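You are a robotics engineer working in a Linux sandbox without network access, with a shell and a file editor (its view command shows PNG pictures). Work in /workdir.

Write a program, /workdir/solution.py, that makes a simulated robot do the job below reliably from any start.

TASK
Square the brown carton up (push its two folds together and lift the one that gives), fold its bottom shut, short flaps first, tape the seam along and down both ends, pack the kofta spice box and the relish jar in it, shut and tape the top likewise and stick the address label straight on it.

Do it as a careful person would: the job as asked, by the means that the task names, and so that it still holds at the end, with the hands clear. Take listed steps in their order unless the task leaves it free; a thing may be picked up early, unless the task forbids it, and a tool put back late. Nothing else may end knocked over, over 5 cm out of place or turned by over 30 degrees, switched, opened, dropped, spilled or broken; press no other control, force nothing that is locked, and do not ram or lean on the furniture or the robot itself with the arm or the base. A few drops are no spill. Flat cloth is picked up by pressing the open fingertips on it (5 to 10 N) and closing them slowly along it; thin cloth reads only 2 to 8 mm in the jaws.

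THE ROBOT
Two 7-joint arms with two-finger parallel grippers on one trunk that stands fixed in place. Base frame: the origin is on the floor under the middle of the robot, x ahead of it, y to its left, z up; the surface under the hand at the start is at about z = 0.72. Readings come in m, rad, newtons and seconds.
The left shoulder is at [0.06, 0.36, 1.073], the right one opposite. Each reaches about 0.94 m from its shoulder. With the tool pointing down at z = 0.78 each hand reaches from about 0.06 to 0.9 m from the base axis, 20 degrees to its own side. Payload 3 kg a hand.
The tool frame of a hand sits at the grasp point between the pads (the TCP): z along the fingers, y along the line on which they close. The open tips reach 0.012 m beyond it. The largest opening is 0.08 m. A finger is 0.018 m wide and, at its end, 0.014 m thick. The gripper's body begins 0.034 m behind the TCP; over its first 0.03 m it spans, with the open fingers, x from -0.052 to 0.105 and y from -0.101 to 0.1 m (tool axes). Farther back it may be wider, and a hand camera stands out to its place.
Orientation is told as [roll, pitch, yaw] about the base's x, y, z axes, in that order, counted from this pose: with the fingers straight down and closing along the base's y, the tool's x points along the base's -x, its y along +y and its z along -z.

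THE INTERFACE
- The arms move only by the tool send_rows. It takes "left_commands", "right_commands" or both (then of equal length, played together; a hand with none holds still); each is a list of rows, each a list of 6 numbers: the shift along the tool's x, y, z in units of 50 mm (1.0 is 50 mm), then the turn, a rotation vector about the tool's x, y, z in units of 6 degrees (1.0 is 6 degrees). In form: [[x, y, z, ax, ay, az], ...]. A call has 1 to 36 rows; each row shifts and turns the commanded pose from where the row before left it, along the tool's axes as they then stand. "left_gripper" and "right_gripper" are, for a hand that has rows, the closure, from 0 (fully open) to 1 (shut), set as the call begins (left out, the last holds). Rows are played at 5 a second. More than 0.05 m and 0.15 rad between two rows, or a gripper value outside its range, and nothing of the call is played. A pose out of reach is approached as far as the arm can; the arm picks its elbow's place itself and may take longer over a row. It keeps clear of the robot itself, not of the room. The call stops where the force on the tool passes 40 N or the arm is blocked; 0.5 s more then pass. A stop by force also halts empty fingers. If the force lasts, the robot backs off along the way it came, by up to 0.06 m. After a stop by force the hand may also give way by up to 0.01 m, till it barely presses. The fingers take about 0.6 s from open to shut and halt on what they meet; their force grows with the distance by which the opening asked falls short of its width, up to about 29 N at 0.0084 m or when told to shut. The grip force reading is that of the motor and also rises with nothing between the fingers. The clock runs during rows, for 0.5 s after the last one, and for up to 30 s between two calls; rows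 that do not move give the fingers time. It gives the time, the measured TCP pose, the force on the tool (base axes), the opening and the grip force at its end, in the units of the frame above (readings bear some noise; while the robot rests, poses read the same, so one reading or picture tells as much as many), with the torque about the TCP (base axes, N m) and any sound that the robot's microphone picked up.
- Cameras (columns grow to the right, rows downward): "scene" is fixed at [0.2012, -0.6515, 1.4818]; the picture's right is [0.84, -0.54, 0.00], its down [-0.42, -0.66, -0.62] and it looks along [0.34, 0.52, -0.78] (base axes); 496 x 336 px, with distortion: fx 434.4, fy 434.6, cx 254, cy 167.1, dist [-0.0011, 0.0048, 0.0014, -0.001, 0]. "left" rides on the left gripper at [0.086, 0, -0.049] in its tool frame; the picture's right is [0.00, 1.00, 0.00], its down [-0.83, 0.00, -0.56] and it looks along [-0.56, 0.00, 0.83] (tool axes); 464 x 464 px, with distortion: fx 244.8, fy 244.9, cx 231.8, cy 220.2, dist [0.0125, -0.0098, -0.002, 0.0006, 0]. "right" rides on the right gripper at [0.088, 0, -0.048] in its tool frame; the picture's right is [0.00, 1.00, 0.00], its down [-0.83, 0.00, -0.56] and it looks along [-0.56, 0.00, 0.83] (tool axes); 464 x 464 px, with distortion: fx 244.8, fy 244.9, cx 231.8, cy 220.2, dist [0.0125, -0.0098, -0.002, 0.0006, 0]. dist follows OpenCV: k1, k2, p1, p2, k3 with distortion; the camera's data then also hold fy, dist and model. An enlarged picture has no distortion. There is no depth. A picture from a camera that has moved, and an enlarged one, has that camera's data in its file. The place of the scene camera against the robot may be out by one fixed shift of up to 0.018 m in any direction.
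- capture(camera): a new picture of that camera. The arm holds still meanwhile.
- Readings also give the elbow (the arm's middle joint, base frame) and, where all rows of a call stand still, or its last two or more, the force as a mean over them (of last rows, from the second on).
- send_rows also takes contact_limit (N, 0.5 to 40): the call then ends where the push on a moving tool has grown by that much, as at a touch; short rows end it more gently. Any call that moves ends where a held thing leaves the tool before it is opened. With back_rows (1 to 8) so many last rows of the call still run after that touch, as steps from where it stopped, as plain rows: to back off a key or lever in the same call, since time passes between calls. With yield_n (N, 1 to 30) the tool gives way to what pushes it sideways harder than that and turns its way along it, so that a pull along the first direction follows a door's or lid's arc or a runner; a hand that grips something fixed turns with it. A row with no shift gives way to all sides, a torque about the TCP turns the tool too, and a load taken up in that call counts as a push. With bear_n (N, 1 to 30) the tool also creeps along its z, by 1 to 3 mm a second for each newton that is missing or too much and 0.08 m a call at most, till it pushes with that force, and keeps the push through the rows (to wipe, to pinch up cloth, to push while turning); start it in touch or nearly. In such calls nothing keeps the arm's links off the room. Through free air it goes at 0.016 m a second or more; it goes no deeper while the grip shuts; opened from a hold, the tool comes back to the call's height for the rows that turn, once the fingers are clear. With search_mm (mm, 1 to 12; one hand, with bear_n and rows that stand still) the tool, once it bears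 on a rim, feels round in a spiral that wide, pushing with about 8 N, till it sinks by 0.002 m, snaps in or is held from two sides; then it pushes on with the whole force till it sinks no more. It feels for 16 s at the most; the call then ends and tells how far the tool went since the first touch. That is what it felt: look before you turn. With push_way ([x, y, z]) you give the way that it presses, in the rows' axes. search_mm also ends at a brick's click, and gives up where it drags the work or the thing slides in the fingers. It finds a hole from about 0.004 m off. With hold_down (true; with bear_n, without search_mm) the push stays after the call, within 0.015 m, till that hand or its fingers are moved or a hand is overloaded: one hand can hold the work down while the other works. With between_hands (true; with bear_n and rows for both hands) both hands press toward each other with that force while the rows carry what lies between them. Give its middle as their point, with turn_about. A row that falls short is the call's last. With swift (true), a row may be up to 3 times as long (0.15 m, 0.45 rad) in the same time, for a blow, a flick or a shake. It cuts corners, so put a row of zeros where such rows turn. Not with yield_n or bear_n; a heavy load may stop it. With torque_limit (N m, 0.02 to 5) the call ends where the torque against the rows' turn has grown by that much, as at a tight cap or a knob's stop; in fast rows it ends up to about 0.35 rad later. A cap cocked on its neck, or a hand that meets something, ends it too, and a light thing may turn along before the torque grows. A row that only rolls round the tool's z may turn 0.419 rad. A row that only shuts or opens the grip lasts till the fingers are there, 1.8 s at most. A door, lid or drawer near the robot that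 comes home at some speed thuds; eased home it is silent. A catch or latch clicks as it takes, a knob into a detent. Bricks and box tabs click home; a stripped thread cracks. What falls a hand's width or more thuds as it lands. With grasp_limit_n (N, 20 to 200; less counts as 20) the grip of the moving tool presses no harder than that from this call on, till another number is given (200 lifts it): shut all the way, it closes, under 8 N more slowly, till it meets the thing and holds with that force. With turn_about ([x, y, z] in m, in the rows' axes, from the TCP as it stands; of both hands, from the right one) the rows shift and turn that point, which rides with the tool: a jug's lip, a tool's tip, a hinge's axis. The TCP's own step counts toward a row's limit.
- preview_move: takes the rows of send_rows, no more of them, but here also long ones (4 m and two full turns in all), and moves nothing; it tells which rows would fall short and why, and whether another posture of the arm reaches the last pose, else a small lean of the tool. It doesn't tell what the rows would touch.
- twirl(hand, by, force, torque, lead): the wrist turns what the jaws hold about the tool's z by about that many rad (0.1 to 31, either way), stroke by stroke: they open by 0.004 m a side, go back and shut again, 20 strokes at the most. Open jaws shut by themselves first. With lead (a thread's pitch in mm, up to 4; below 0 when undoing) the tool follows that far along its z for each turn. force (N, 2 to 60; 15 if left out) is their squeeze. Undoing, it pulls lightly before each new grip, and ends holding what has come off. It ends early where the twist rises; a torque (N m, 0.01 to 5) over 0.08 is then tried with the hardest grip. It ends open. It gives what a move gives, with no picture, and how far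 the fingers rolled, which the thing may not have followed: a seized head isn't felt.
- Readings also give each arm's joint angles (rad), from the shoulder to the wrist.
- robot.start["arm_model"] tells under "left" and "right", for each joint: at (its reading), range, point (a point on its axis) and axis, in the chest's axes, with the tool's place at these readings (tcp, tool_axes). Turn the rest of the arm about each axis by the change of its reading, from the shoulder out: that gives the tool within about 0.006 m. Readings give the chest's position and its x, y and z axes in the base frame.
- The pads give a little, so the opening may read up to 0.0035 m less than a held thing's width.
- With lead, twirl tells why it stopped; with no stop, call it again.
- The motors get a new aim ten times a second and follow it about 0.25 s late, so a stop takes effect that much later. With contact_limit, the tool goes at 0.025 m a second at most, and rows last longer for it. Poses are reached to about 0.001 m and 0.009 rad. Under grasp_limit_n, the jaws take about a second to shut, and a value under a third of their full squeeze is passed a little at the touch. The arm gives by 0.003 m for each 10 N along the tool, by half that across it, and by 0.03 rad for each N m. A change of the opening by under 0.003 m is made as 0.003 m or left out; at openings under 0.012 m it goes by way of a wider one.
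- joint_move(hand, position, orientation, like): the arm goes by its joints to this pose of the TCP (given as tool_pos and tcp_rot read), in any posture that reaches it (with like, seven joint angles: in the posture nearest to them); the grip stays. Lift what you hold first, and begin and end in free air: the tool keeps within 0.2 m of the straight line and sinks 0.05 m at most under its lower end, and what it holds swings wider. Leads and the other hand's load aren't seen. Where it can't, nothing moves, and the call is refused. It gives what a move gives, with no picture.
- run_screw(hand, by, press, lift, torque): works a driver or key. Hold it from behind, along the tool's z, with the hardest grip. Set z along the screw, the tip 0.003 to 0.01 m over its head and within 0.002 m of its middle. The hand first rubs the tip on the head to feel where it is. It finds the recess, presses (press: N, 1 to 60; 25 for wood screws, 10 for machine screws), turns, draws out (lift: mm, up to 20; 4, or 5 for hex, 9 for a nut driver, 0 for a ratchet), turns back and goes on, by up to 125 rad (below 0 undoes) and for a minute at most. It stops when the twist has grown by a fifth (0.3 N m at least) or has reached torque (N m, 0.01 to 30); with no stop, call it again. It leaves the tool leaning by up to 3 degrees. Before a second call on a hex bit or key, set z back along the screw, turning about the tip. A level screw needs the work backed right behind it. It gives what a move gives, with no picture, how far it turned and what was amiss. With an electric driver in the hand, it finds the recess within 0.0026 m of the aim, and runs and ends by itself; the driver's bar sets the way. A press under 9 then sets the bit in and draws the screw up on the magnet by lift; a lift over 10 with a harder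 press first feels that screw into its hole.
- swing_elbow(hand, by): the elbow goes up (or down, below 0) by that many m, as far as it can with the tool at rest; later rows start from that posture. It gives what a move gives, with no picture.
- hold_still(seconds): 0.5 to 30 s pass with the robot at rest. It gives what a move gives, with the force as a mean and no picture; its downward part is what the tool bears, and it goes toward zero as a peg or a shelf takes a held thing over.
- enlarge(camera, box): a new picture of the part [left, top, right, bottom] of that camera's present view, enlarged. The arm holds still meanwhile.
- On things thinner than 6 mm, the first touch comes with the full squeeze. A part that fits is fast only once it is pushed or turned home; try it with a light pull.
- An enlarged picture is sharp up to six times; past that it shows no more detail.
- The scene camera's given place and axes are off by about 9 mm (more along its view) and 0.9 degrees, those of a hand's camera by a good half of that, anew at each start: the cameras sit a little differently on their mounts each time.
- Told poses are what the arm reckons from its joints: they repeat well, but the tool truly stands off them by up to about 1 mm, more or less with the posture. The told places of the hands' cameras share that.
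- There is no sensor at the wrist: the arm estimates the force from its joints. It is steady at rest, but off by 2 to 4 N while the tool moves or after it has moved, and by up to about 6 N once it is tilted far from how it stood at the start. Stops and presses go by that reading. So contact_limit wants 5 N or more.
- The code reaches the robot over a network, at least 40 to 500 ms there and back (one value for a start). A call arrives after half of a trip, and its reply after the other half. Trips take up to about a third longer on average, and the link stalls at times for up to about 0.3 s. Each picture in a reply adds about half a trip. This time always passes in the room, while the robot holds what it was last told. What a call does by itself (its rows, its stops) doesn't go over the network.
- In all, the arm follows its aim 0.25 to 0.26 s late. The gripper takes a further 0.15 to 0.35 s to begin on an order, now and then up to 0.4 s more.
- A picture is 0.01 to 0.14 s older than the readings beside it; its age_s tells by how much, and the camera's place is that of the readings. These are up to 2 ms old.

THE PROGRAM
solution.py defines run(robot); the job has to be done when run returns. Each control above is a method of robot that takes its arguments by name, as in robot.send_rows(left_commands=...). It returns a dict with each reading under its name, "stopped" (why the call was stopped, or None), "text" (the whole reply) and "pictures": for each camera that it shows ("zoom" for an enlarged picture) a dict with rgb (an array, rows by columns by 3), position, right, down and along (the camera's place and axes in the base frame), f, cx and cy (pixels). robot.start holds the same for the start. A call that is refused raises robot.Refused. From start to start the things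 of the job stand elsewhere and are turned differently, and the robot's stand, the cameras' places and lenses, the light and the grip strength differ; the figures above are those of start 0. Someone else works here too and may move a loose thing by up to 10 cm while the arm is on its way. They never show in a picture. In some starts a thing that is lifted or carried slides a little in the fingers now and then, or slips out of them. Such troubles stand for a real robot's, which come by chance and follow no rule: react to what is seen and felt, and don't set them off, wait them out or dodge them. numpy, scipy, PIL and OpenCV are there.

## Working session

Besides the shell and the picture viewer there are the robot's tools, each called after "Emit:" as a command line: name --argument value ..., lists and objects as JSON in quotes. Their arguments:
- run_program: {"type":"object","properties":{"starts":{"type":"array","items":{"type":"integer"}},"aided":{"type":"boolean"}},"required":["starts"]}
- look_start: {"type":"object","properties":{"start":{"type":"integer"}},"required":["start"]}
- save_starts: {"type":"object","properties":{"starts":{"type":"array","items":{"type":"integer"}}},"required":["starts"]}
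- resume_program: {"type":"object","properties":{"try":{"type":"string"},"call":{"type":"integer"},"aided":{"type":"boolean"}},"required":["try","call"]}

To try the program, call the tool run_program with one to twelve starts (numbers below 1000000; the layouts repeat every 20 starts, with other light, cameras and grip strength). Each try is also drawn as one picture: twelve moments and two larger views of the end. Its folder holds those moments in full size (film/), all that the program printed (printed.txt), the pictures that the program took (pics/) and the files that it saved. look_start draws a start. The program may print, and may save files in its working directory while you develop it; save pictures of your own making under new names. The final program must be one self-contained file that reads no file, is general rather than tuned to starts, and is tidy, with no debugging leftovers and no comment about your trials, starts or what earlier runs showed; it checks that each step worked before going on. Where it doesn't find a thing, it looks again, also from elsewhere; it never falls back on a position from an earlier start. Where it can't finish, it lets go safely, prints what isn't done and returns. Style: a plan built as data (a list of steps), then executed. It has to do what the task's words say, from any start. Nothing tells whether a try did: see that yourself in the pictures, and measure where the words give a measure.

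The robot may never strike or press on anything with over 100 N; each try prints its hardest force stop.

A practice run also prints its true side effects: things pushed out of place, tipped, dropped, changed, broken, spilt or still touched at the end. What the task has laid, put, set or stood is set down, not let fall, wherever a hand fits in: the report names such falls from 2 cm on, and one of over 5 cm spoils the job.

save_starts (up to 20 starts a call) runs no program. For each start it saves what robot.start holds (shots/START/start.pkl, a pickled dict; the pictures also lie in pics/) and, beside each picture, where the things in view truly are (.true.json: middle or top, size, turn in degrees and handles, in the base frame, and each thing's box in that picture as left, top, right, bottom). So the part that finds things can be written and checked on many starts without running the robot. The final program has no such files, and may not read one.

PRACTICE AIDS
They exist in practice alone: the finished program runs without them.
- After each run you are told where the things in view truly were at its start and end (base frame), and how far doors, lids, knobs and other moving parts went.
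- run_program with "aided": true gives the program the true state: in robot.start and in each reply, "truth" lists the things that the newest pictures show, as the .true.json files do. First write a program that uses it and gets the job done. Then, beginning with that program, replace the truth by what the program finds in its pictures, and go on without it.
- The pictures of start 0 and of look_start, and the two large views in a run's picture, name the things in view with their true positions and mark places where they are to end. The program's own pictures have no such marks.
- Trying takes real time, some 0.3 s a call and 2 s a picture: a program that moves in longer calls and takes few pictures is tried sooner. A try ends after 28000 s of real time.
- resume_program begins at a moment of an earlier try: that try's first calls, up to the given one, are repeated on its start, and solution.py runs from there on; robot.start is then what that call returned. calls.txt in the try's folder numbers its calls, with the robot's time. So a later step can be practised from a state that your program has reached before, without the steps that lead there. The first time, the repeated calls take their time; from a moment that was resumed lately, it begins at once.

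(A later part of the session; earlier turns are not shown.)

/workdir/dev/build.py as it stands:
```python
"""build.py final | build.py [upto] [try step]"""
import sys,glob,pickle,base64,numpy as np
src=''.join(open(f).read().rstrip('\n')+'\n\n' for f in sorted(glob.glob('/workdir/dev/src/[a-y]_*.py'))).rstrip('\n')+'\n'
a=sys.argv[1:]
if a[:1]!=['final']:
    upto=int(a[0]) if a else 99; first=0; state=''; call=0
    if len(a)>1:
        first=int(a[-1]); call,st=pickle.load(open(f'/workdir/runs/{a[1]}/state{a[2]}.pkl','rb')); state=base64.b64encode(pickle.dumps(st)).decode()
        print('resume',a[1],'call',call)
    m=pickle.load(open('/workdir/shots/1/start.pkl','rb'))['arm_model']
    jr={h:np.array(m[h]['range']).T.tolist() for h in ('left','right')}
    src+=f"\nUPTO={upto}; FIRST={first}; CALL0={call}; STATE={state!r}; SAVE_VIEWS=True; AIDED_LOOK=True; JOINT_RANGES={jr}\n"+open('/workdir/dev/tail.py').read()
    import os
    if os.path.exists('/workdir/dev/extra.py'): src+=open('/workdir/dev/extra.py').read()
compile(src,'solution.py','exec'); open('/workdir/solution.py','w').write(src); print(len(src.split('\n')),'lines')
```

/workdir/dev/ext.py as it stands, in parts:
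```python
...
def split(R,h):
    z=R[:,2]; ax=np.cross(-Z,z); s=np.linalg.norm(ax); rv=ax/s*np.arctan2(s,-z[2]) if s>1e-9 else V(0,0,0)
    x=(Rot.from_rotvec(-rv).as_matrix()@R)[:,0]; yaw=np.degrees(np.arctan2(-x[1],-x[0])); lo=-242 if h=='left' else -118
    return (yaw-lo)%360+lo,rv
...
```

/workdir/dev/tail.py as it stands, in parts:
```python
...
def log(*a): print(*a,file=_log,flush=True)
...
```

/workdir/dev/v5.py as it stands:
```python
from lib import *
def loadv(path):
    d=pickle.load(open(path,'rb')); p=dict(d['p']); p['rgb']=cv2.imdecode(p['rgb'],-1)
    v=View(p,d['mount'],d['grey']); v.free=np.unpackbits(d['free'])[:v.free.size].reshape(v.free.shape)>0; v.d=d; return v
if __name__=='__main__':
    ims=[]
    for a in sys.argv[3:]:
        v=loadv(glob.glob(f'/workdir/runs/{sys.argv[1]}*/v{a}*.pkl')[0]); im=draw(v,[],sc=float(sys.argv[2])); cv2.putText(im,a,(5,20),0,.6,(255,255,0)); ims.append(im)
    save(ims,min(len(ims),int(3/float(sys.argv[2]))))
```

Emit:
run_program --starts '[51,111,211,100,102,104,105,118]' --aided true

```text
start 51: the program ran to its end; ended at 943 s after 451 calls; force stops 0; side effects: none; picture: runs/109_start51/film.png
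truly, at the start (base frame, m): brown carton middle [0.405, -0.066, 0.722], turned -103.0 degrees; kofta spice box middle [0.323, 0.307, 0.74], turned 113.0 degrees; brown carton inside top [0.361, -0.056, 0.798], turned -103.0 degrees; relish jar middle [0.445, 0.141, 0.752], turned 89.0 degrees; address label middle [0.568, 0.109, 0.795], turned -96.0 degrees; leaflet middle [0.761, -0.238, 0.853], turned -94.0 degrees; brown carton back top flap middle [0.456, -0.233, 0.731], turned to 0.0 degrees (shut 90.0, open 0.0); brown carton front top flap middle [0.491, -0.087, 0.722], turned to 0.0 degrees (shut 90.0, open 0.0); brown carton left top flap middle [0.496, -0.052, 0.728], turned to 0.0 degrees (shut 90.0, open 0.0); brown carton back wall middle [0.37, -0.212, 0.731], turned to 178.0 degrees (shut 90.0, open 0.0); label feeder middle [0.594, 0.106, 0.757], turned -96.0 degrees; brown carton left wall middle [0.413, -0.032, 0.728], turned to 2.0 degrees (shut 90.0, open 0.0); red tape gun middle [0.452, -0.475, 0.749], turned 31.0 degrees; brown carton back bottom flap middle [0.283, -0.191, 0.731], turned to 0.0 degrees (shut 90.0, open 0.0); brown carton front bottom flap middle [0.318, -0.046, 0.722], turned to 0.0 degrees (shut 90.0, open 0.0); brown carton left bottom flap middle [0.33, -0.012, 0.728], turned to 0.0 degrees (shut 90.0, open 0.0)
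truly, at the end (base frame, m): brown carton middle [0.478, -0.093, 0.773], turned 24.0 degrees; address label middle [0.487, -0.137, 0.825], turned -66.0 degrees; brown carton front top flap middle [0.493, -0.128, 0.823], turned to 90.1 degrees (shut 90.0, open 0.0); brown carton back top flap middle [0.527, -0.198, 0.823], turned to 90.0 degrees (shut 90.0, open 0.0); brown carton left top flap middle [0.443, -0.192, 0.819], turned to 89.8 degrees (shut 90.0, open 0.0); brown carton back wall middle [0.543, -0.233, 0.772], turned to 91.3 degrees (shut 90.0, open 0.0); brown carton left wall middle [0.408, -0.208, 0.772], turned to 88.7 degrees (shut 90.0, open 0.0); brown carton right top flap middle [0.578, -0.134, 0.819], turned to 89.8 degrees (shut 90.0, open 0.0); red tape gun middle [0.455, -0.47, 0.749], turned 33.0 degrees; brown carton right wall middle [0.613, -0.118, 0.772], turned to 88.7 degrees (shut 90.0, open 0.0); label feeder middle [0.594, 0.106, 0.757], turned -96.0 degrees; leaflet middle [0.761, -0.238, 0.853], turned -94.0 degrees
truly, parts that move: brown carton back top flap turns from 90 (shut) to 0 (open) degrees: 0 at the start, -99.4 to 90.6 on the way, 90 at the end; brown carton front top flap turns from 90 (shut) to 0 (open) degrees: 0 at the start, -97.4 to 90.3 on the way, 90.1 at the end; brown carton left top flap turns from 90 (shut) to 0 (open) degrees: 0 at the start, 0 to 115.9 on the way, 89.8 at the end; brown carton back wall turns from 90 (shut) to 0 (open) degrees: 178 at the start, 45 to 178 on the way, 91.3 at the end; brown carton left wall turns from 90 (shut) to 0 (open) degrees: 2 at the start, 2 to 135 on the way, 88.7 at the end; brown carton back bottom flap turns from 90 (shut) to 0 (open) degrees: 0 at the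 start, -13.1 to 90.5 on the way, 90 at the end; brown carton front bottom flap turns from 90 (shut) to 0 (open) degrees: 0 at the start, -2.4 to 90.3 on the way, 89.9 at the end; brown carton left bottom flap turns from 90 (shut) to 0 (open) degrees: 0 at the start, 0 to 114.2 on the way, 89.7 at the end
Trouble on trying to pack the spice box: the box is not where it was
The carton is packed, taped and labelled.

start 111: the program ran to its end; ended at 1014 s after 428 calls; force stops 0; side effects: none; picture: runs/109_start111/film.png
truly, at the start (base frame, m): kofta spice box middle [0.323, 0.306, 0.74], turned 113.0 degrees; brown carton inside top [0.361, -0.056, 0.798], turned -103.0 degrees; relish jar middle [0.445, 0.141, 0.752], turned 89.0 degrees; address label middle [0.568, 0.108, 0.795], turned -96.0 degrees; leaflet middle [0.761, -0.238, 0.853], turned -94.0 degrees; brown carton back top flap middle [0.456, -0.233, 0.731], turned to 0.0 degrees (shut 90.0, open 0.0); brown carton right top flap middle [0.444, -0.266, 0.724], turned to -0.0 degrees (shut 90.0, open 0.0); brown carton front top flap middle [0.491, -0.087, 0.722], turned to 0.0 degrees (shut 90.0, open 0.0); brown carton left top flap middle [0.495, -0.052, 0.728], turned to 0.0 degrees (shut 90.0, open 0.0); brown carton back wall middle [0.37, -0.212, 0.731], turned to 178.0 degrees (shut 90.0, open 0.0); label feeder middle [0.594, 0.106, 0.757], turned -96.0 degrees; brown carton right wall middle [0.362, -0.246, 0.724], turned to 2.0 degrees (shut 90.0, open 0.0); red tape gun middle [0.452, -0.475, 0.749], turned 31.0 degrees; brown carton left wall middle [0.413, -0.032, 0.728], turned to 2.0 degrees (shut 90.0, open 0.0); brown carton back bottom flap middle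 [0.283, -0.191, 0.731], turned to 0.0 degrees (shut 90.0, open 0.0); brown carton right bottom flap middle [0.279, -0.226, 0.724], turned to -0.0 degrees (shut 90.0, open 0.0)
truly, at the end (base frame, m): brown carton middle [0.479, -0.094, 0.773], turned 23.0 degrees; address label middle [0.485, -0.136, 0.825], turned -66.0 degrees; brown carton front top flap middle [0.494, -0.129, 0.823], turned to 90.1 degrees (shut 90.0, open 0.0); brown carton back top flap middle [0.526, -0.199, 0.823], turned to 90.0 degrees (shut 90.0, open 0.0); brown carton left top flap middle [0.442, -0.192, 0.819], turned to 89.8 degrees (shut 90.0, open 0.0); brown carton back wall middle [0.541, -0.234, 0.772], turned to 90.9 degrees (shut 90.0, open 0.0); brown carton left wall middle [0.407, -0.208, 0.773], turned to 89.1 degrees (shut 90.0, open 0.0); brown carton right top flap middle [0.578, -0.135, 0.819], turned to 89.8 degrees (shut 90.0, open 0.0); red tape gun middle [0.455, -0.471, 0.749], turned 32.0 degrees; brown carton right wall middle [0.613, -0.12, 0.773], turned to 89.1 degrees (shut 90.0, open 0.0); label feeder middle [0.594, 0.106, 0.757], turned -96.0 degrees; leaflet middle [0.761, -0.238, 0.853], turned -94.0 degrees
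truly, parts that move: brown carton back top flap turns from 90 (shut) to 0 (open) degrees: 0 at the start, -100 to 90.3 on the way, 90 at the end; brown carton right top flap turns from 90 (shut) to 0 (open) degrees: -0 at the start, -0 to 119 on the way, 89.8 at the end; brown carton front top flap turns from 90 (shut) to 0 (open) degrees: 0 at the start, -98.1 to 90.3 on the way, 90.1 at the end; brown carton left top flap turns from 90 (shut) to 0 (open) degrees: 0 at the start, 0 to 122.1 on the way, 89.8 at the end; brown carton back wall turns from 90 (shut) to 0 (open) degrees: 178 at the start, 45 to 178 on the way, 90.9 at the end; brown carton right wall turns from 90 (shut) to 0 (open) degrees: 2 at the start, 2 to 135 on the way, 89.1 at the end; brown carton left wall turns from 90 (shut) to 0 (open) degrees: 2 at the start, 2 to 135 on the way, 89.1 at the end; brown carton back bottom flap turns from 90 (shut) to 0 (open) degrees: 0 at the start, -11.2 to 90.5 on the way, 90 at the end
The carton is packed, taped and labelled.

start 211: the program ran to its end; ended at 883 s after 421 calls; force stops 0; side effects: none; picture: runs/109_start211/film.png
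truly, at the start (base frame, m): brown carton middle [0.405, -0.066, 0.722], turned -103.0 degrees; kofta spice box middle [0.323, 0.306, 0.74], turned 113.0 degrees; brown carton inside top [0.361, -0.056, 0.798], turned -103.0 degrees; relish jar middle [0.445, 0.141, 0.752], turned 89.0 degrees; address label middle [0.568, 0.108, 0.795], turned -96.0 degrees; leaflet middle [0.761, -0.238, 0.853], turned -94.0 degrees; label feeder middle [0.594, 0.106, 0.757], turned -96.0 degrees; brown carton back top flap middle [0.456, -0.233, 0.731], turned to 0.0 degrees (shut 90.0, open 0.0); brown carton front top flap middle [0.491, -0.087, 0.722], turned to 0.0 degrees (shut 90.0, open 0.0); brown carton left top flap middle [0.495, -0.052, 0.728], turned to 0.0 degrees (shut 90.0, open 0.0); brown carton back wall middle [0.37, -0.212, 0.731], turned to 178.0 degrees (shut 90.0, open 0.0); brown carton left wall middle [0.413, -0.032, 0.728], turned to 2.0 degrees (shut 90.0, open 0.0)
truly, at the end (base frame, m): brown carton middle [0.477, -0.093, 0.773], turned 23.0 degrees; address label middle [0.484, -0.136, 0.825], turned -68.0 degrees; brown carton front top flap middle [0.492, -0.128, 0.823], turned to 90.1 degrees (shut 90.0, open 0.0); brown carton back top flap middle [0.526, -0.197, 0.823], turned to 90.0 degrees (shut 90.0, open 0.0); brown carton left top flap middle [0.441, -0.19, 0.819], turned to 89.8 degrees (shut 90.0, open 0.0); brown carton back wall middle [0.541, -0.232, 0.772], turned to 91.8 degrees (shut 90.0, open 0.0); brown carton right top flap middle [0.577, -0.135, 0.819], turned to 89.8 degrees (shut 90.0, open 0.0); brown carton left wall middle [0.406, -0.206, 0.772], turned to 88.2 degrees (shut 90.0, open 0.0); red tape gun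 middle [0.45, -0.472, 0.749], turned 33.0 degrees; brown carton right wall middle [0.612, -0.119, 0.772], turned to 88.2 degrees (shut 90.0, open 0.0); label feeder middle [0.594, 0.106, 0.757], turned -96.0 degrees; leaflet middle [0.761, -0.238, 0.853], turned -94.0 degrees
truly, parts that move: brown carton back top flap turns from 90 (shut) to 0 (open) degrees: 0 at the start, -99 to 90.5 on the way, 90 at the end; brown carton front top flap turns from 90 (shut) to 0 (open) degrees: 0 at the start, -98.6 to 90.3 on the way, 90.1 at the end; brown carton left top flap turns from 90 (shut) to 0 (open) degrees: 0 at the start, 0 to 117.9 on the way, 89.8 at the end; brown carton back wall turns from 90 (shut) to 0 (open) degrees: 178 at the start, 45 to 178 on the way, 91.8 at the end; brown carton left wall turns from 90 (shut) to 0 (open) degrees: 2 at the start, 2 to 135 on the way, 88.2 at the end; brown carton left bottom flap turns from 90 (shut) to 0 (open) degrees: 0 at the start, 0 to 111.6 on the way, 89.7 at the end; brown carton back bottom flap turns from 90 (shut) to 0 (open) degrees: 0 at the start, -18.7 to 90.5 on the way, 90 at the end; brown carton front bottom flap turns from 90 (shut) to 0 (open) degrees: 0 at the start, -2.4 to 90.3 on the way, 89.9 at the end
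The carton is packed, taped and labelled.

start 100: the program ran to its end; ended at 934 s after 438 calls; force stops 0; side effects: none; picture: runs/109_start100/film.png
truly, at the start (base frame, m): brown carton middle [0.537, -0.162, 0.722], turned -117.0 degrees; kofta spice box middle [0.514, 0.195, 0.74], turned -170.0 degrees; brown carton inside top [0.497, -0.141, 0.798], turned -117.0 degrees; relish jar middle [0.473, 0.052, 0.752], turned 154.0 degrees; address label middle [0.633, 0.122, 0.795], turned -118.0 degrees; brown carton back wall middle [0.468, -0.295, 0.731], turned to 178.0 degrees (shut 90.0, open 0.0); brown carton back bottom flap middle [0.389, -0.254, 0.731], turned to 0.0 degrees (shut 90.0, open 0.0); brown carton right wall middle [0.452, -0.326, 0.724], turned to 2.0 degrees (shut 90.0, open 0.0); brown carton back top flap middle [0.547, -0.336, 0.731], turned to 0.0 degrees (shut 90.0, open 0.0); brown carton front bottom flap middle [0.458, -0.121, 0.722], turned to 0.0 degrees (shut 90.0, open 0.0); brown carton left wall middle [0.553, -0.13, 0.728], turned to 2.0 degrees (shut 90.0, open 0.0); brown carton left bottom flap middle [0.477, -0.092, 0.728], turned to 0.0 degrees (shut 90.0, open 0.0); brown carton front top flap middle [0.616, -0.202, 0.722], turned to 0.0 degrees (shut 90.0, open 0.0); label feeder middle [0.656, 0.11, 0.757], turned -118.0 degrees; brown carton left top flap middle [0.628, -0.169, 0.728], turned to 0.0 degrees (shut 90.0, open 0.0); leaflet middle [0.855, -0.246, 0.853], turned -101.0 degrees
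truly, at the end (base frame, m): brown carton middle [0.49, -0.124, 0.773], turned 19.0 degrees; address label middle [0.49, -0.17, 0.825], turned -71.0 degrees; brown carton front top flap middle [0.503, -0.161, 0.823], turned to 90.1 degrees (shut 90.0, open 0.0); brown carton back top flap middle [0.531, -0.233, 0.823], turned to 90.0 degrees (shut 90.0, open 0.0); brown carton left top flap middle [0.447, -0.219, 0.819], turned to 89.8 degrees (shut 90.0, open 0.0); brown carton back wall middle [0.543, -0.269, 0.772], turned to 91.4 degrees (shut 90.0, open 0.0); brown carton left wall middle [0.411, -0.233, 0.772], turned to 88.6 degrees (shut 90.0, open 0.0); brown carton right top flap middle [0.587, -0.174, 0.819], turned to 89.8 degrees (shut 90.0, open 0.0); brown carton right wall middle [0.623, -0.161, 0.772], turned to 88.6 degrees (shut 90.0, open 0.0); red tape gun middle [0.571, -0.652, 0.749], turned 38.0 degrees; label feeder middle [0.656, 0.109, 0.757], turned -117.0 degrees
truly, parts that move: brown carton back wall turns from 90 (shut) to 0 (open) degrees: 178 at the start, 45 to 178 on the way, 91.4 at the end; brown carton back bottom flap turns from 90 (shut) to 0 (open) degrees: 0 at the start, -13.8 to 90.3 on the way, 90 at the end; brown carton right wall turns from 90 (shut) to 0 (open) degrees: 2 at the start, 2 to 135 on the way, 88.6 at the end; brown carton back top flap turns from 90 (shut) to 0 (open) degrees: 0 at the start, -99 to 90.6 on the way, 90 at the end; brown carton front bottom flap turns from 90 (shut) to 0 (open) degrees: 0 at the start, -2.4 to 90.3 on the way, 89.9 at the end; brown carton left wall turns from 90 (shut) to 0 (open) degrees: 2 at the start, 2 to 135 on the way, 88.6 at the end; brown carton left bottom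 flap turns from 90 (shut) to 0 (open) degrees: 0 at the start, 0 to 110.4 on the way, 89.7 at the end; brown carton front top flap turns from 90 (shut) to 0 (open) degrees: 0 at the start, -99 to 90.3 on the way, 90.1 at the end
Trouble on trying to tape the top: stopped in row 7 (right hand): the held thing left the tool; the commanded 
The carton is packed, taped and labelled.

start 102: the program ran to its end; ended at 926 s after 411 calls; force stops 0; side effects: none; picture: runs/109_start102/film.png
truly, at the start (base frame, m): brown carton middle [0.513, -0.157, 0.722], turned -107.0 degrees; kofta spice box middle [0.416, 0.185, 0.74], turned -137.0 degrees; brown carton inside top [0.47, -0.145, 0.798], turned -107.0 degrees; relish jar middle [0.461, 0.05, 0.752], turned -33.0 degrees; address label middle [0.609, 0.102, 0.795], turned -112.0 degrees; brown carton back top flap middle [0.555, -0.326, 0.731], turned to 0.0 degrees (shut 90.0, open 0.0); brown carton front top flap middle [0.598, -0.183, 0.722], turned to 0.0 degrees (shut 90.0, open 0.0); brown carton back wall middle [0.47, -0.301, 0.731], turned to 178.0 degrees (shut 90.0, open 0.0); brown carton left top flap middle [0.604, -0.148, 0.728], turned to 0.0 degrees (shut 90.0, open 0.0); brown carton right top flap middle [0.542, -0.359, 0.724], turned to -0.0 degrees (shut 90.0, open 0.0); brown carton left wall middle [0.523, -0.124, 0.728], turned to 2.0 degrees (shut 90.0, open 0.0); brown carton right wall middle [0.46, -0.335, 0.724], turned to 2.0 degrees (shut 90.0, open 0.0); brown carton back bottom flap middle [0.385, -0.276, 0.731], turned to 0.0 degrees (shut 90.0, open 0.0); leaflet middle [0.842, -0.198, 0.853], turned -91.0 degrees; brown carton front bottom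 flap middle [0.428, -0.132, 0.722], turned to 0.0 degrees (shut 90.0, open 0.0); brown carton left bottom flap middle [0.442, -0.1, 0.728], turned to 0.0 degrees (shut 90.0, open 0.0)
truly, at the end (base frame, m): brown carton middle [0.477, -0.091, 0.773], turned 23.0 degrees; address label middle [0.481, -0.133, 0.825], turned -66.0 degrees; brown carton front top flap middle [0.492, -0.126, 0.823], turned to 90.1 degrees (shut 90.0, open 0.0); brown carton back top flap middle [0.526, -0.195, 0.823], turned to 90.0 degrees (shut 90.0, open 0.0); brown carton left top flap middle [0.441, -0.189, 0.819], turned to 89.8 degrees (shut 90.0, open 0.0); brown carton back wall middle [0.541, -0.23, 0.772], turned to 91.3 degrees (shut 90.0, open 0.0); brown carton left wall middle [0.406, -0.205, 0.772], turned to 88.7 degrees (shut 90.0, open 0.0); brown carton right top flap middle [0.577, -0.132, 0.819], turned to 89.8 degrees (shut 90.0, open 0.0); red tape gun middle [0.53, -0.511, 0.749], turned 14.0 degrees; brown carton right wall middle [0.612, -0.116, 0.772], turned to 88.7 degrees (shut 90.0, open 0.0); label feeder middle [0.634, 0.092, 0.757], turned -111.0 degrees
truly, parts that move: brown carton back top flap turns from 90 (shut) to 0 (open) degrees: 0 at the start, -99 to 90.6 on the way, 90 at the end; brown carton front top flap turns from 90 (shut) to 0 (open) degrees: 0 at the start, -99 to 90.3 on the way, 90.1 at the end; brown carton back wall turns from 90 (shut) to 0 (open) degrees: 178 at the start, 45 to 178 on the way, 91.3 at the end; brown carton left top flap turns from 90 (shut) to 0 (open) degrees: 0 at the start, 0 to 119.9 on the way, 89.8 at the end; brown carton right top flap turns from 90 (shut) to 0 (open) degrees: -0 at the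 start, -0 to 121.3 on the way, 89.8 at the end; brown carton left wall turns from 90 (shut) to 0 (open) degrees: 2 at the start, 2 to 135 on the way, 88.7 at the end; brown carton right wall turns from 90 (shut) to 0 (open) degrees: 2 at the start, 2 to 135 on the way, 88.7 at the end; brown carton back bottom flap turns from 90 (shut) to 0 (open) degrees: 0 at the start, -15.7 to 90.3 on the way, 90 at the end
The carton is packed, taped and labelled.

start 104: the program ran to its end; ended at 891 s after 432 calls; force stops 0; side effects: none; picture: runs/109_start104/film.png
truly, at the start (base frame, m): brown carton middle [0.493, -0.256, 0.722], turned -70.0 degrees; kofta spice box middle [0.499, 0.092, 0.74], turned 28.0 degrees; brown carton inside top [0.451, -0.271, 0.798], turned -70.0 degrees; relish jar middle [0.503, -0.029, 0.752], turned -13.0 degrees; address label middle [0.654, 0.002, 0.795], turned -65.0 degrees; brown carton back bottom flap middle [0.46, -0.427, 0.731], turned to 0.0 degrees (shut 90.0, open 0.0); brown carton back wall middle [0.544, -0.397, 0.731], turned to 178.0 degrees (shut 90.0, open 0.0); brown carton right bottom flap middle [0.475, -0.459, 0.724], turned to -0.0 degrees (shut 90.0, open 0.0); label feeder middle [0.678, 0.013, 0.757], turned -65.0 degrees; brown carton back top flap middle [0.627, -0.367, 0.731], turned to 0.0 degrees (shut 90.0, open 0.0); brown carton front bottom flap middle [0.41, -0.286, 0.722], turned to 0.0 degrees (shut 90.0, open 0.0); brown carton left bottom flap middle [0.402, -0.251, 0.728], turned to 0.0 degrees (shut 90.0, open 0.0); brown carton left wall middle [0.482, -0.223, 0.728], turned to 2.0 degrees (shut 90.0, open 0.0); brown carton front top flap middle [0.577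, -0.226, 0.722], turned to 0.0 degrees (shut 90.0, open 0.0); red tape gun middle [0.518, -0.606, 0.749], turned 13.0 degrees; brown carton left top flap middle [0.562, -0.194, 0.728], turned to 0.0 degrees (shut 90.0, open 0.0)
truly, at the end (base frame, m): brown carton middle [0.503, -0.156, 0.773], turned 23.0 degrees; address label middle [0.509, -0.2, 0.825], turned -68.0 degrees; brown carton front top flap middle [0.517, -0.191, 0.823], turned to 90.1 degrees (shut 90.0, open 0.0); brown carton back top flap middle [0.55, -0.261, 0.823], turned to 90.0 degrees (shut 90.0, open 0.0); brown carton left top flap middle [0.466, -0.254, 0.819], turned to 89.8 degrees (shut 90.0, open 0.0); brown carton back wall middle [0.565, -0.296, 0.772], turned to 91.3 degrees (shut 90.0, open 0.0); brown carton left wall middle [0.431, -0.269, 0.773], turned to 88.7 degrees (shut 90.0, open 0.0); brown carton right top flap middle [0.602, -0.198, 0.819], turned to 89.8 degrees (shut 90.0, open 0.0); brown carton right wall middle [0.637, -0.183, 0.773], turned to 88.7 degrees (shut 90.0, open 0.0); red tape gun middle [0.52, -0.605, 0.749], turned 13.0 degrees; leaflet middle [0.808, -0.348, 0.853], turned -93.0 degrees; label feeder middle [0.678, 0.013, 0.757], turned -65.0 degrees
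truly, parts that move: brown carton back bottom flap turns from 90 (shut) to 0 (open) degrees: 0 at the start, -13.4 to 90.5 on the way, 90 at the end; brown carton back wall turns from 90 (shut) to 0 (open) degrees: 178 at the start, 45 to 178 on the way, 91.3 at the end; brown carton right bottom flap turns from 90 (shut) to 0 (open) degrees: -0 at the start, -0 to 115.2 on the way, 89.7 at the end; brown carton back top flap turns from 90 (shut) to 0 (open) degrees: 0 at the start, -98.7 to 90.6 on the way, 90 at the end; brown carton front bottom flap turns from 90 (shut) to 0 (open) degrees: 0 at the start, -2.4 to 90.3 on the way, 90 at the end; brown carton left bottom flap turns from 90 (shut) to 0 (open) degrees: 0 at the start, 0 to 110.1 on the way, 89.7 at the end; brown carton left wall turns from 90 (shut) to 0 (open) degrees: 2 at the start, 2 to 135 on the way, 88.7 at the end; brown carton front top flap turns from 90 (shut) to 0 (open) degrees: 0 at the start, -98.5 to 90.3 on the way, 90.1 at the end
The carton is packed, taped and labelled.

start 105: the program ran to its end; ended at 905 s after 417 calls; force stops 0; side effects: none; picture: runs/109_start105/film.png
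truly, at the start (base frame, m): brown carton middle [0.518, -0.052, 0.722], turned -110.0 degrees; kofta spice box middle [0.519, 0.266, 0.74], turned -146.0 degrees; brown carton inside top [0.476, -0.037, 0.798], turned -110.0 degrees; relish jar middle [0.537, 0.155, 0.752], turned 51.0 degrees; address label middle [0.677, 0.128, 0.795], turned -95.0 degrees; brown carton back top flap middle [0.55, -0.224, 0.731], turned to 0.0 degrees (shut 90.0, open 0.0); brown carton back wall middle [0.467, -0.193, 0.731], turned to 178.0 degrees (shut 90.0, open 0.0); brown carton front top flap middle [0.602, -0.083, 0.722], turned to 0.0 degrees (shut 90.0, open 0.0); brown carton left top flap middle [0.61, -0.048, 0.728], turned to 0.0 degrees (shut 90.0, open 0.0); red tape gun middle [0.589, -0.467, 0.749], turned 4.0 degrees; brown carton left wall middle [0.53, -0.019, 0.728], turned to 2.0 degrees (shut 90.0, open 0.0); brown carton back bottom flap middle [0.383, -0.163, 0.731], turned to 0.0 degrees (shut 90.0, open 0.0); brown carton left bottom flap middle [0.45, 0.01, 0.728], turned to 0.0 degrees (shut 90.0, open 0.0); label feeder middle [0.702, 0.126, 0.757], turned -95.0 degrees; leaflet middle [0.893, -0.073, 0.853], turned -89.0 degrees; brown carton front bottom flap middle [0.435, -0.022, 0.722], turned to 0.0 degrees (shut 90.0, open 0.0)
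truly, at the end (base frame, m): brown carton middle [0.505, -0.063, 0.773], turned 20.0 degrees; address label middle [0.511, -0.106, 0.825], turned -70.0 degrees; brown carton front top flap middle [0.518, -0.099, 0.823], turned to 90.1 degrees (shut 90.0, open 0.0); brown carton back top flap middle [0.547, -0.171, 0.823], turned to 90.0 degrees (shut 90.0, open 0.0); brown carton left top flap middle [0.463, -0.159, 0.819], turned to 89.8 degrees (shut 90.0, open 0.0); brown carton back wall middle [0.56, -0.206, 0.772], turned to 91.1 degrees (shut 90.0, open 0.0); brown carton left wall middle [0.428, -0.173, 0.772], turned to 88.9 degrees (shut 90.0, open 0.0); brown carton right top flap middle [0.602, -0.11, 0.819], turned to 89.8 degrees (shut 90.0, open 0.0); red tape gun middle [0.589, -0.466, 0.749], turned 6.0 degrees; brown carton right wall middle [0.638, -0.097, 0.772], turned to 88.9 degrees (shut 90.0, open 0.0); label feeder middle [0.703, 0.126, 0.757], turned -95.0 degrees
truly, parts that move: brown carton back top flap turns from 90 (shut) to 0 (open) degrees: 0 at the start, -99.8 to 90.3 on the way, 90 at the end; brown carton back wall turns from 90 (shut) to 0 (open) degrees: 178 at the start, 45 to 178 on the way, 91.1 at the end; brown carton front top flap turns from 90 (shut) to 0 (open) degrees: 0 at the start, -98.6 to 90.3 on the way, 90.1 at the end; brown carton left top flap turns from 90 (shut) to 0 (open) degrees: 0 at the start, 0 to 117.3 on the way, 89.8 at the end; brown carton left wall turns from 90 (shut) to 0 (open) degrees: 2 at the start, 2 to 135 on the way, 88.9 at the end; brown carton back bottom flap turns from 90 (shut) to 0 (open) degrees: 0 at the start, -16.6 to 90.5 on the way, 90 at the end; brown carton left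 bottom flap turns from 90 (shut) to 0 (open) degrees: 0 at the start, 0 to 113 on the way, 89.7 at the end; brown carton front bottom flap turns from 90 (shut) to 0 (open) degrees: 0 at the start, -2.4 to 90.3 on the way, 89.9 at the end
The carton is packed, taped and labelled.

start 118: the program ran to its end; ended at 1070 s after 430 calls; force stops 0; side effects: none; picture: runs/109_start118/film.png
truly, at the start (base frame, m): brown carton middle [0.717, -0.161, 0.722], turned -90.0 degrees; kofta spice box middle [0.486, 0.114, 0.74], turned 127.0 degrees; brown carton inside top [0.672, -0.161, 0.798], turned -90.0 degrees; relish jar middle [0.521, -0.003, 0.752], turned -79.0 degrees; address label middle [0.659, 0.115, 0.795], turned -70.0 degrees; brown carton back bottom flap middle [0.627, -0.31, 0.731], turned to 0.0 degrees (shut 90.0, open 0.0); label feeder middle [0.683, 0.124, 0.757], turned -70.0 degrees; brown carton front bottom flap middle [0.628, -0.161, 0.722], turned to 0.0 degrees (shut 90.0, open 0.0); brown carton right bottom flap middle [0.631, -0.346, 0.724], turned to -0.0 degrees (shut 90.0, open 0.0); brown carton left bottom flap middle [0.632, -0.125, 0.728], turned to 0.0 degrees (shut 90.0, open 0.0); brown carton back wall middle [0.716, -0.311, 0.731], turned to 178.0 degrees (shut 90.0, open 0.0); brown carton right wall middle [0.716, -0.346, 0.724], turned to 2.0 degrees (shut 90.0, open 0.0); brown carton left wall middle [0.717, -0.126, 0.728], turned to 2.0 degrees (shut 90.0, open 0.0); brown carton back top flap middle [0.805, -0.311, 0.731], turned to 0.0 degrees (shut 90.0, open 0.0); brown carton right top flap middle [0.801, -0.346, 0.724], turned to -0.0 degrees (shut 90.0, open 0.0); brown carton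 front top flap middle [0.806, -0.161, 0.722], turned to 0.0 degrees (shut 90.0, open 0.0)
truly, at the end (base frame, m): brown carton middle [0.519, -0.092, 0.773], turned 20.0 degrees; address label middle [0.522, -0.136, 0.825], turned -70.0 degrees; brown carton front top flap middle [0.532, -0.128, 0.823], turned to 90.1 degrees (shut 90.0, open 0.0); brown carton back top flap middle [0.561, -0.199, 0.823], turned to 90.0 degrees (shut 90.0, open 0.0); brown carton left top flap middle [0.476, -0.187, 0.819], turned to 89.8 degrees (shut 90.0, open 0.0); brown carton back wall middle [0.573, -0.235, 0.772], turned to 91.4 degrees (shut 90.0, open 0.0); brown carton left wall middle [0.441, -0.201, 0.773], turned to 88.6 degrees (shut 90.0, open 0.0); brown carton right top flap middle [0.616, -0.14, 0.819], turned to 89.8 degrees (shut 90.0, open 0.0); brown carton right wall middle [0.651, -0.126, 0.773], turned to 88.6 degrees (shut 90.0, open 0.0); red tape gun middle [0.593, -0.574, 0.749], turned 36.0 degrees; label feeder middle [0.683, 0.124, 0.757], turned -70.0 degrees
truly, parts that move: brown carton back bottom flap turns from 90 (shut) to 0 (open) degrees: 0 at the start, -13.7 to 90.3 on the way, 90 at the end; brown carton front bottom flap turns from 90 (shut) to 0 (open) degrees: 0 at the start, -2.3 to 90.3 on the way, 89.9 at the end; brown carton right bottom flap turns from 90 (shut) to 0 (open) degrees: -0 at the start, -0 to 113.3 on the way, 89.7 at the end; brown carton left bottom flap turns from 90 (shut) to 0 (open) degrees: 0 at the start, 0 to 113.1 on the way, 89.7 at the end; brown carton back wall turns from 90 (shut) to 0 (open) degrees: 178 at the start, 45 to 178 on the way, 91.4 at the end; brown carton right wall turns from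 90 (shut) to 0 (open) degrees: 2 at the start, 2 to 135 on the way, 88.6 at the end; brown carton left wall turns from 90 (shut) to 0 (open) degrees: 2 at the start, 2 to 135 on the way, 88.6 at the end; brown carton back top flap turns from 90 (shut) to 0 (open) degrees: 0 at the start, -99.4 to 90.5 on the way, 90 at the end
The carton is packed, taped and labelled.
```

```bash
cd /workdir/runs; python - <<'E'
import glob,re
for d in sorted(glob.glob('109_start*')):
    t=open(d+'/log.txt').read()
    m=re.search(r'== \d+ lay the label.*?(?=\n== |\Z)',t,re.S)
    rows=[l for l in m.group(0).split('\n') if 'lay_label' in l and '*label' in l]
    print(d,' | '.join(re.search(r'\*label \d+ -?\d+ (\d+ y-?\d+ t\d+)',l).group(1) for l in rows))
E
cd ../dev; python v8.py 109; cat v9.py
```

```text
109_start100 896 y-71 t43 | 841 y-71 t13 | 825 y-71 t0
109_start102 896 y-66 t43 | 841 y-66 t13 | 825 y-66 t0
109_start104 959 y-65 t50 | 894 y-68 t43 | 840 y-68 t7 | 825 y-68 t0
109_start105 893 y-70 t43 | 839 y-69 t7 | 825 y-70 t0
109_start111 891 y-67 t43 | 839 y-67 t3 | 825 y-66 t0
109_start118 959 y-70 t50 | 892 y-71 t43 | 839 y-70 t9 | 825 y-70 t0
109_start211 958 y-96 t50 | 890 y-68 t43 | 838 y-68 t2 | 825 y-68 t0
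109_start51 957 y-95 t50 | 893 y-66 t44 | 840 y-66 t10 | 825 y-66 t0
"""v9.py RUN [starts]: for final-build runs: bottom tape | contents | top tape | label, unrolled -> /tmp/m.png"""
import sys,glob,json,os,re,numpy as np,cv2
from multiprocessing import Pool
exec(open(sorted(glob.glob(f'/workdir/runs/{sys.argv[1]}_start*'))[0]+'/solution.py').read())
def load(f,grey=None):
    p=json.load(open(f[:-4]+'.json')); p['rgb']=cv2.imread(f)[...,::-1].copy(); return View(p,np.zeros(6),grey)
def strip(views,c,rim,ends=.075):
    a=np.arange(-END-ends,END+ends,.001); b=np.arange(.08,-.08,-.001); A,B=np.meshgrid(a,b)
    P=c.at(z=rim+.002)+c.along*np.clip(A,-END,END)[...,None]+c.across*B[...,None]-Z*np.maximum(np.abs(A)-END,0)[...,None]
    im=[np.stack([v.sample(ch,P) for ch in np.moveaxis(v.rgb,-1,0)],-1) for v in views]
    pick=np.where(A>0,0,1) if (views[0].told_place-c.at())@c.along>(views[1].told_place-c.at())@c.along else np.where(A>0,1,0)
    out=np.where(pick[...,None]==0,im[0],im[1]); out=np.where(np.isnan(out),np.where(pick[...,None]==0,im[1],im[0]),out)
    return np.clip(np.nan_to_num(out)*125,0,255).astype(np.uint8)[:160]
def one(d):
    fs=[f for f in sorted(glob.glob(d+'/pics/*.png')) if 'scene' not in f and not os.path.basename(f).startswith('000')]
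    num=lambda f:int(os.path.basename(f).split('_')[0]); fs.sort(key=num)
    grey={h:load(next(f for f in fs if h in os.path.basename(f))).grey for h in HANDS}
    pairs=[(a,b) for a,b in zip(fs,fs[1:]) if a.endswith('left.png') and b.endswith('right.png') and num(b)==num(a)+1]
    def info(p):
        js=[json.load(open(f[:-4]+'.json')) for f in p]; yaws=[yaw_of(-vec(*j['along'])) for j in js]
        t=np.mean([vec(*j['position'])-heading(y)*.257 for j,y in zip(js,yaws)],0); return yaws,t-Z*.2785
    def fit(p,rim,yaw):
        V=[load(f,grey[h]) for f,h in zip(p,HANDS)]; t=info(p)[1]
        v,_=fit_standing(V,rim,Place(t[0],t[1],yaw),89,SHUT); return V,Place(*v[:3])
    tap=[p for p in pairs if 25<info(p)[0][0]<75 and abs(info(p)[0][0]-168-info(p)[0][1])<6]
    out=[]; yaw=20; last={}
    for p in tap: last[RIM_INVERTED if info(p)[1][2]>.86 else RIM_UPRIGHT]=p
    for rim in (RIM_INVERTED,RIM_UPRIGHT):
        if rim in last:
            yaw=info(last[rim])[0][0]-28; V,c=fit(last[rim],rim,yaw); out.append(strip(V,c,rim)[:,:376])
        else: out.append(np.zeros((160,376,3),np.uint8))
    V,c=fit(pairs[-1],RIM_UPRIGHT,yaw); out.append(strip(V,c,RIM_UPRIGHT,.005)[:,:236])
    # contents: 5th pair before the top taping (jar, far, near, raise, fold)
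    ins=np.zeros((160,320,3),np.uint8)
    first=[p for p in tap if info(p)[1][2]<.86]
    if first:
        p=pairs[pairs.index(first[0])-5]
        ins=np.hstack([cv2.resize(cv2.imread(f)[110:310,132:332,::-1],(160,160),interpolation=cv2.INTER_AREA) for f in p])
    im=np.ascontiguousarray(np.hstack([out[0],ins,out[1],out[2]])); cv2.putText(im,d.split('start')[1],(3,14),0,.5,(255,255,0)); return im
if __name__=='__main__':
    ds=[d for d in sorted(glob.glob(f'/workdir/runs/{sys.argv[1]}_start*')) if len(sys.argv)<3 or d.split('start')[1] in sys.argv[2:]]
    cv2.imwrite('/tmp/m.png',np.vstack([one(d) for d in ds])[...,::-1])
```

View /tmp/m.png

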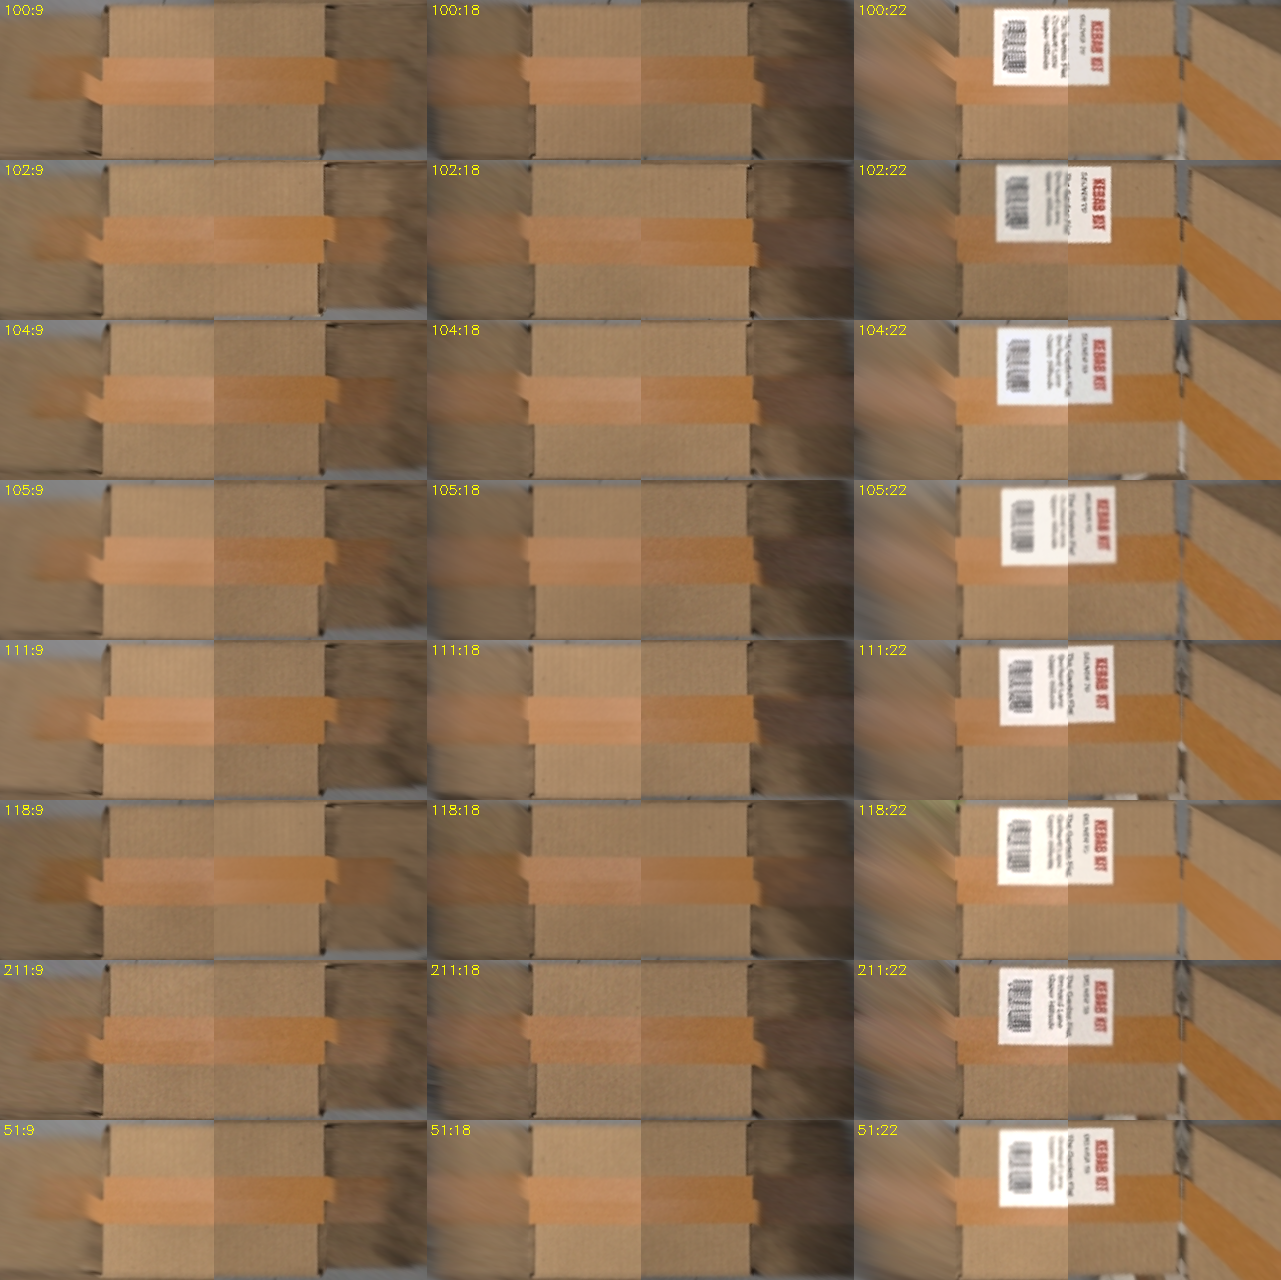

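```bash
cd /workdir/dev; python build.py final; cp ../solution.py final_110.txt; python -m pyflakes ../solution.py 2>&1 | head; awk 'length>140' ../solution.py | wc -l; grep -n -i "truth\|open(\|pickle\|debug\|start [0-9]" ../solution.py
```

```text
2008 lines
python3.13: No module named pyflakes
0
```

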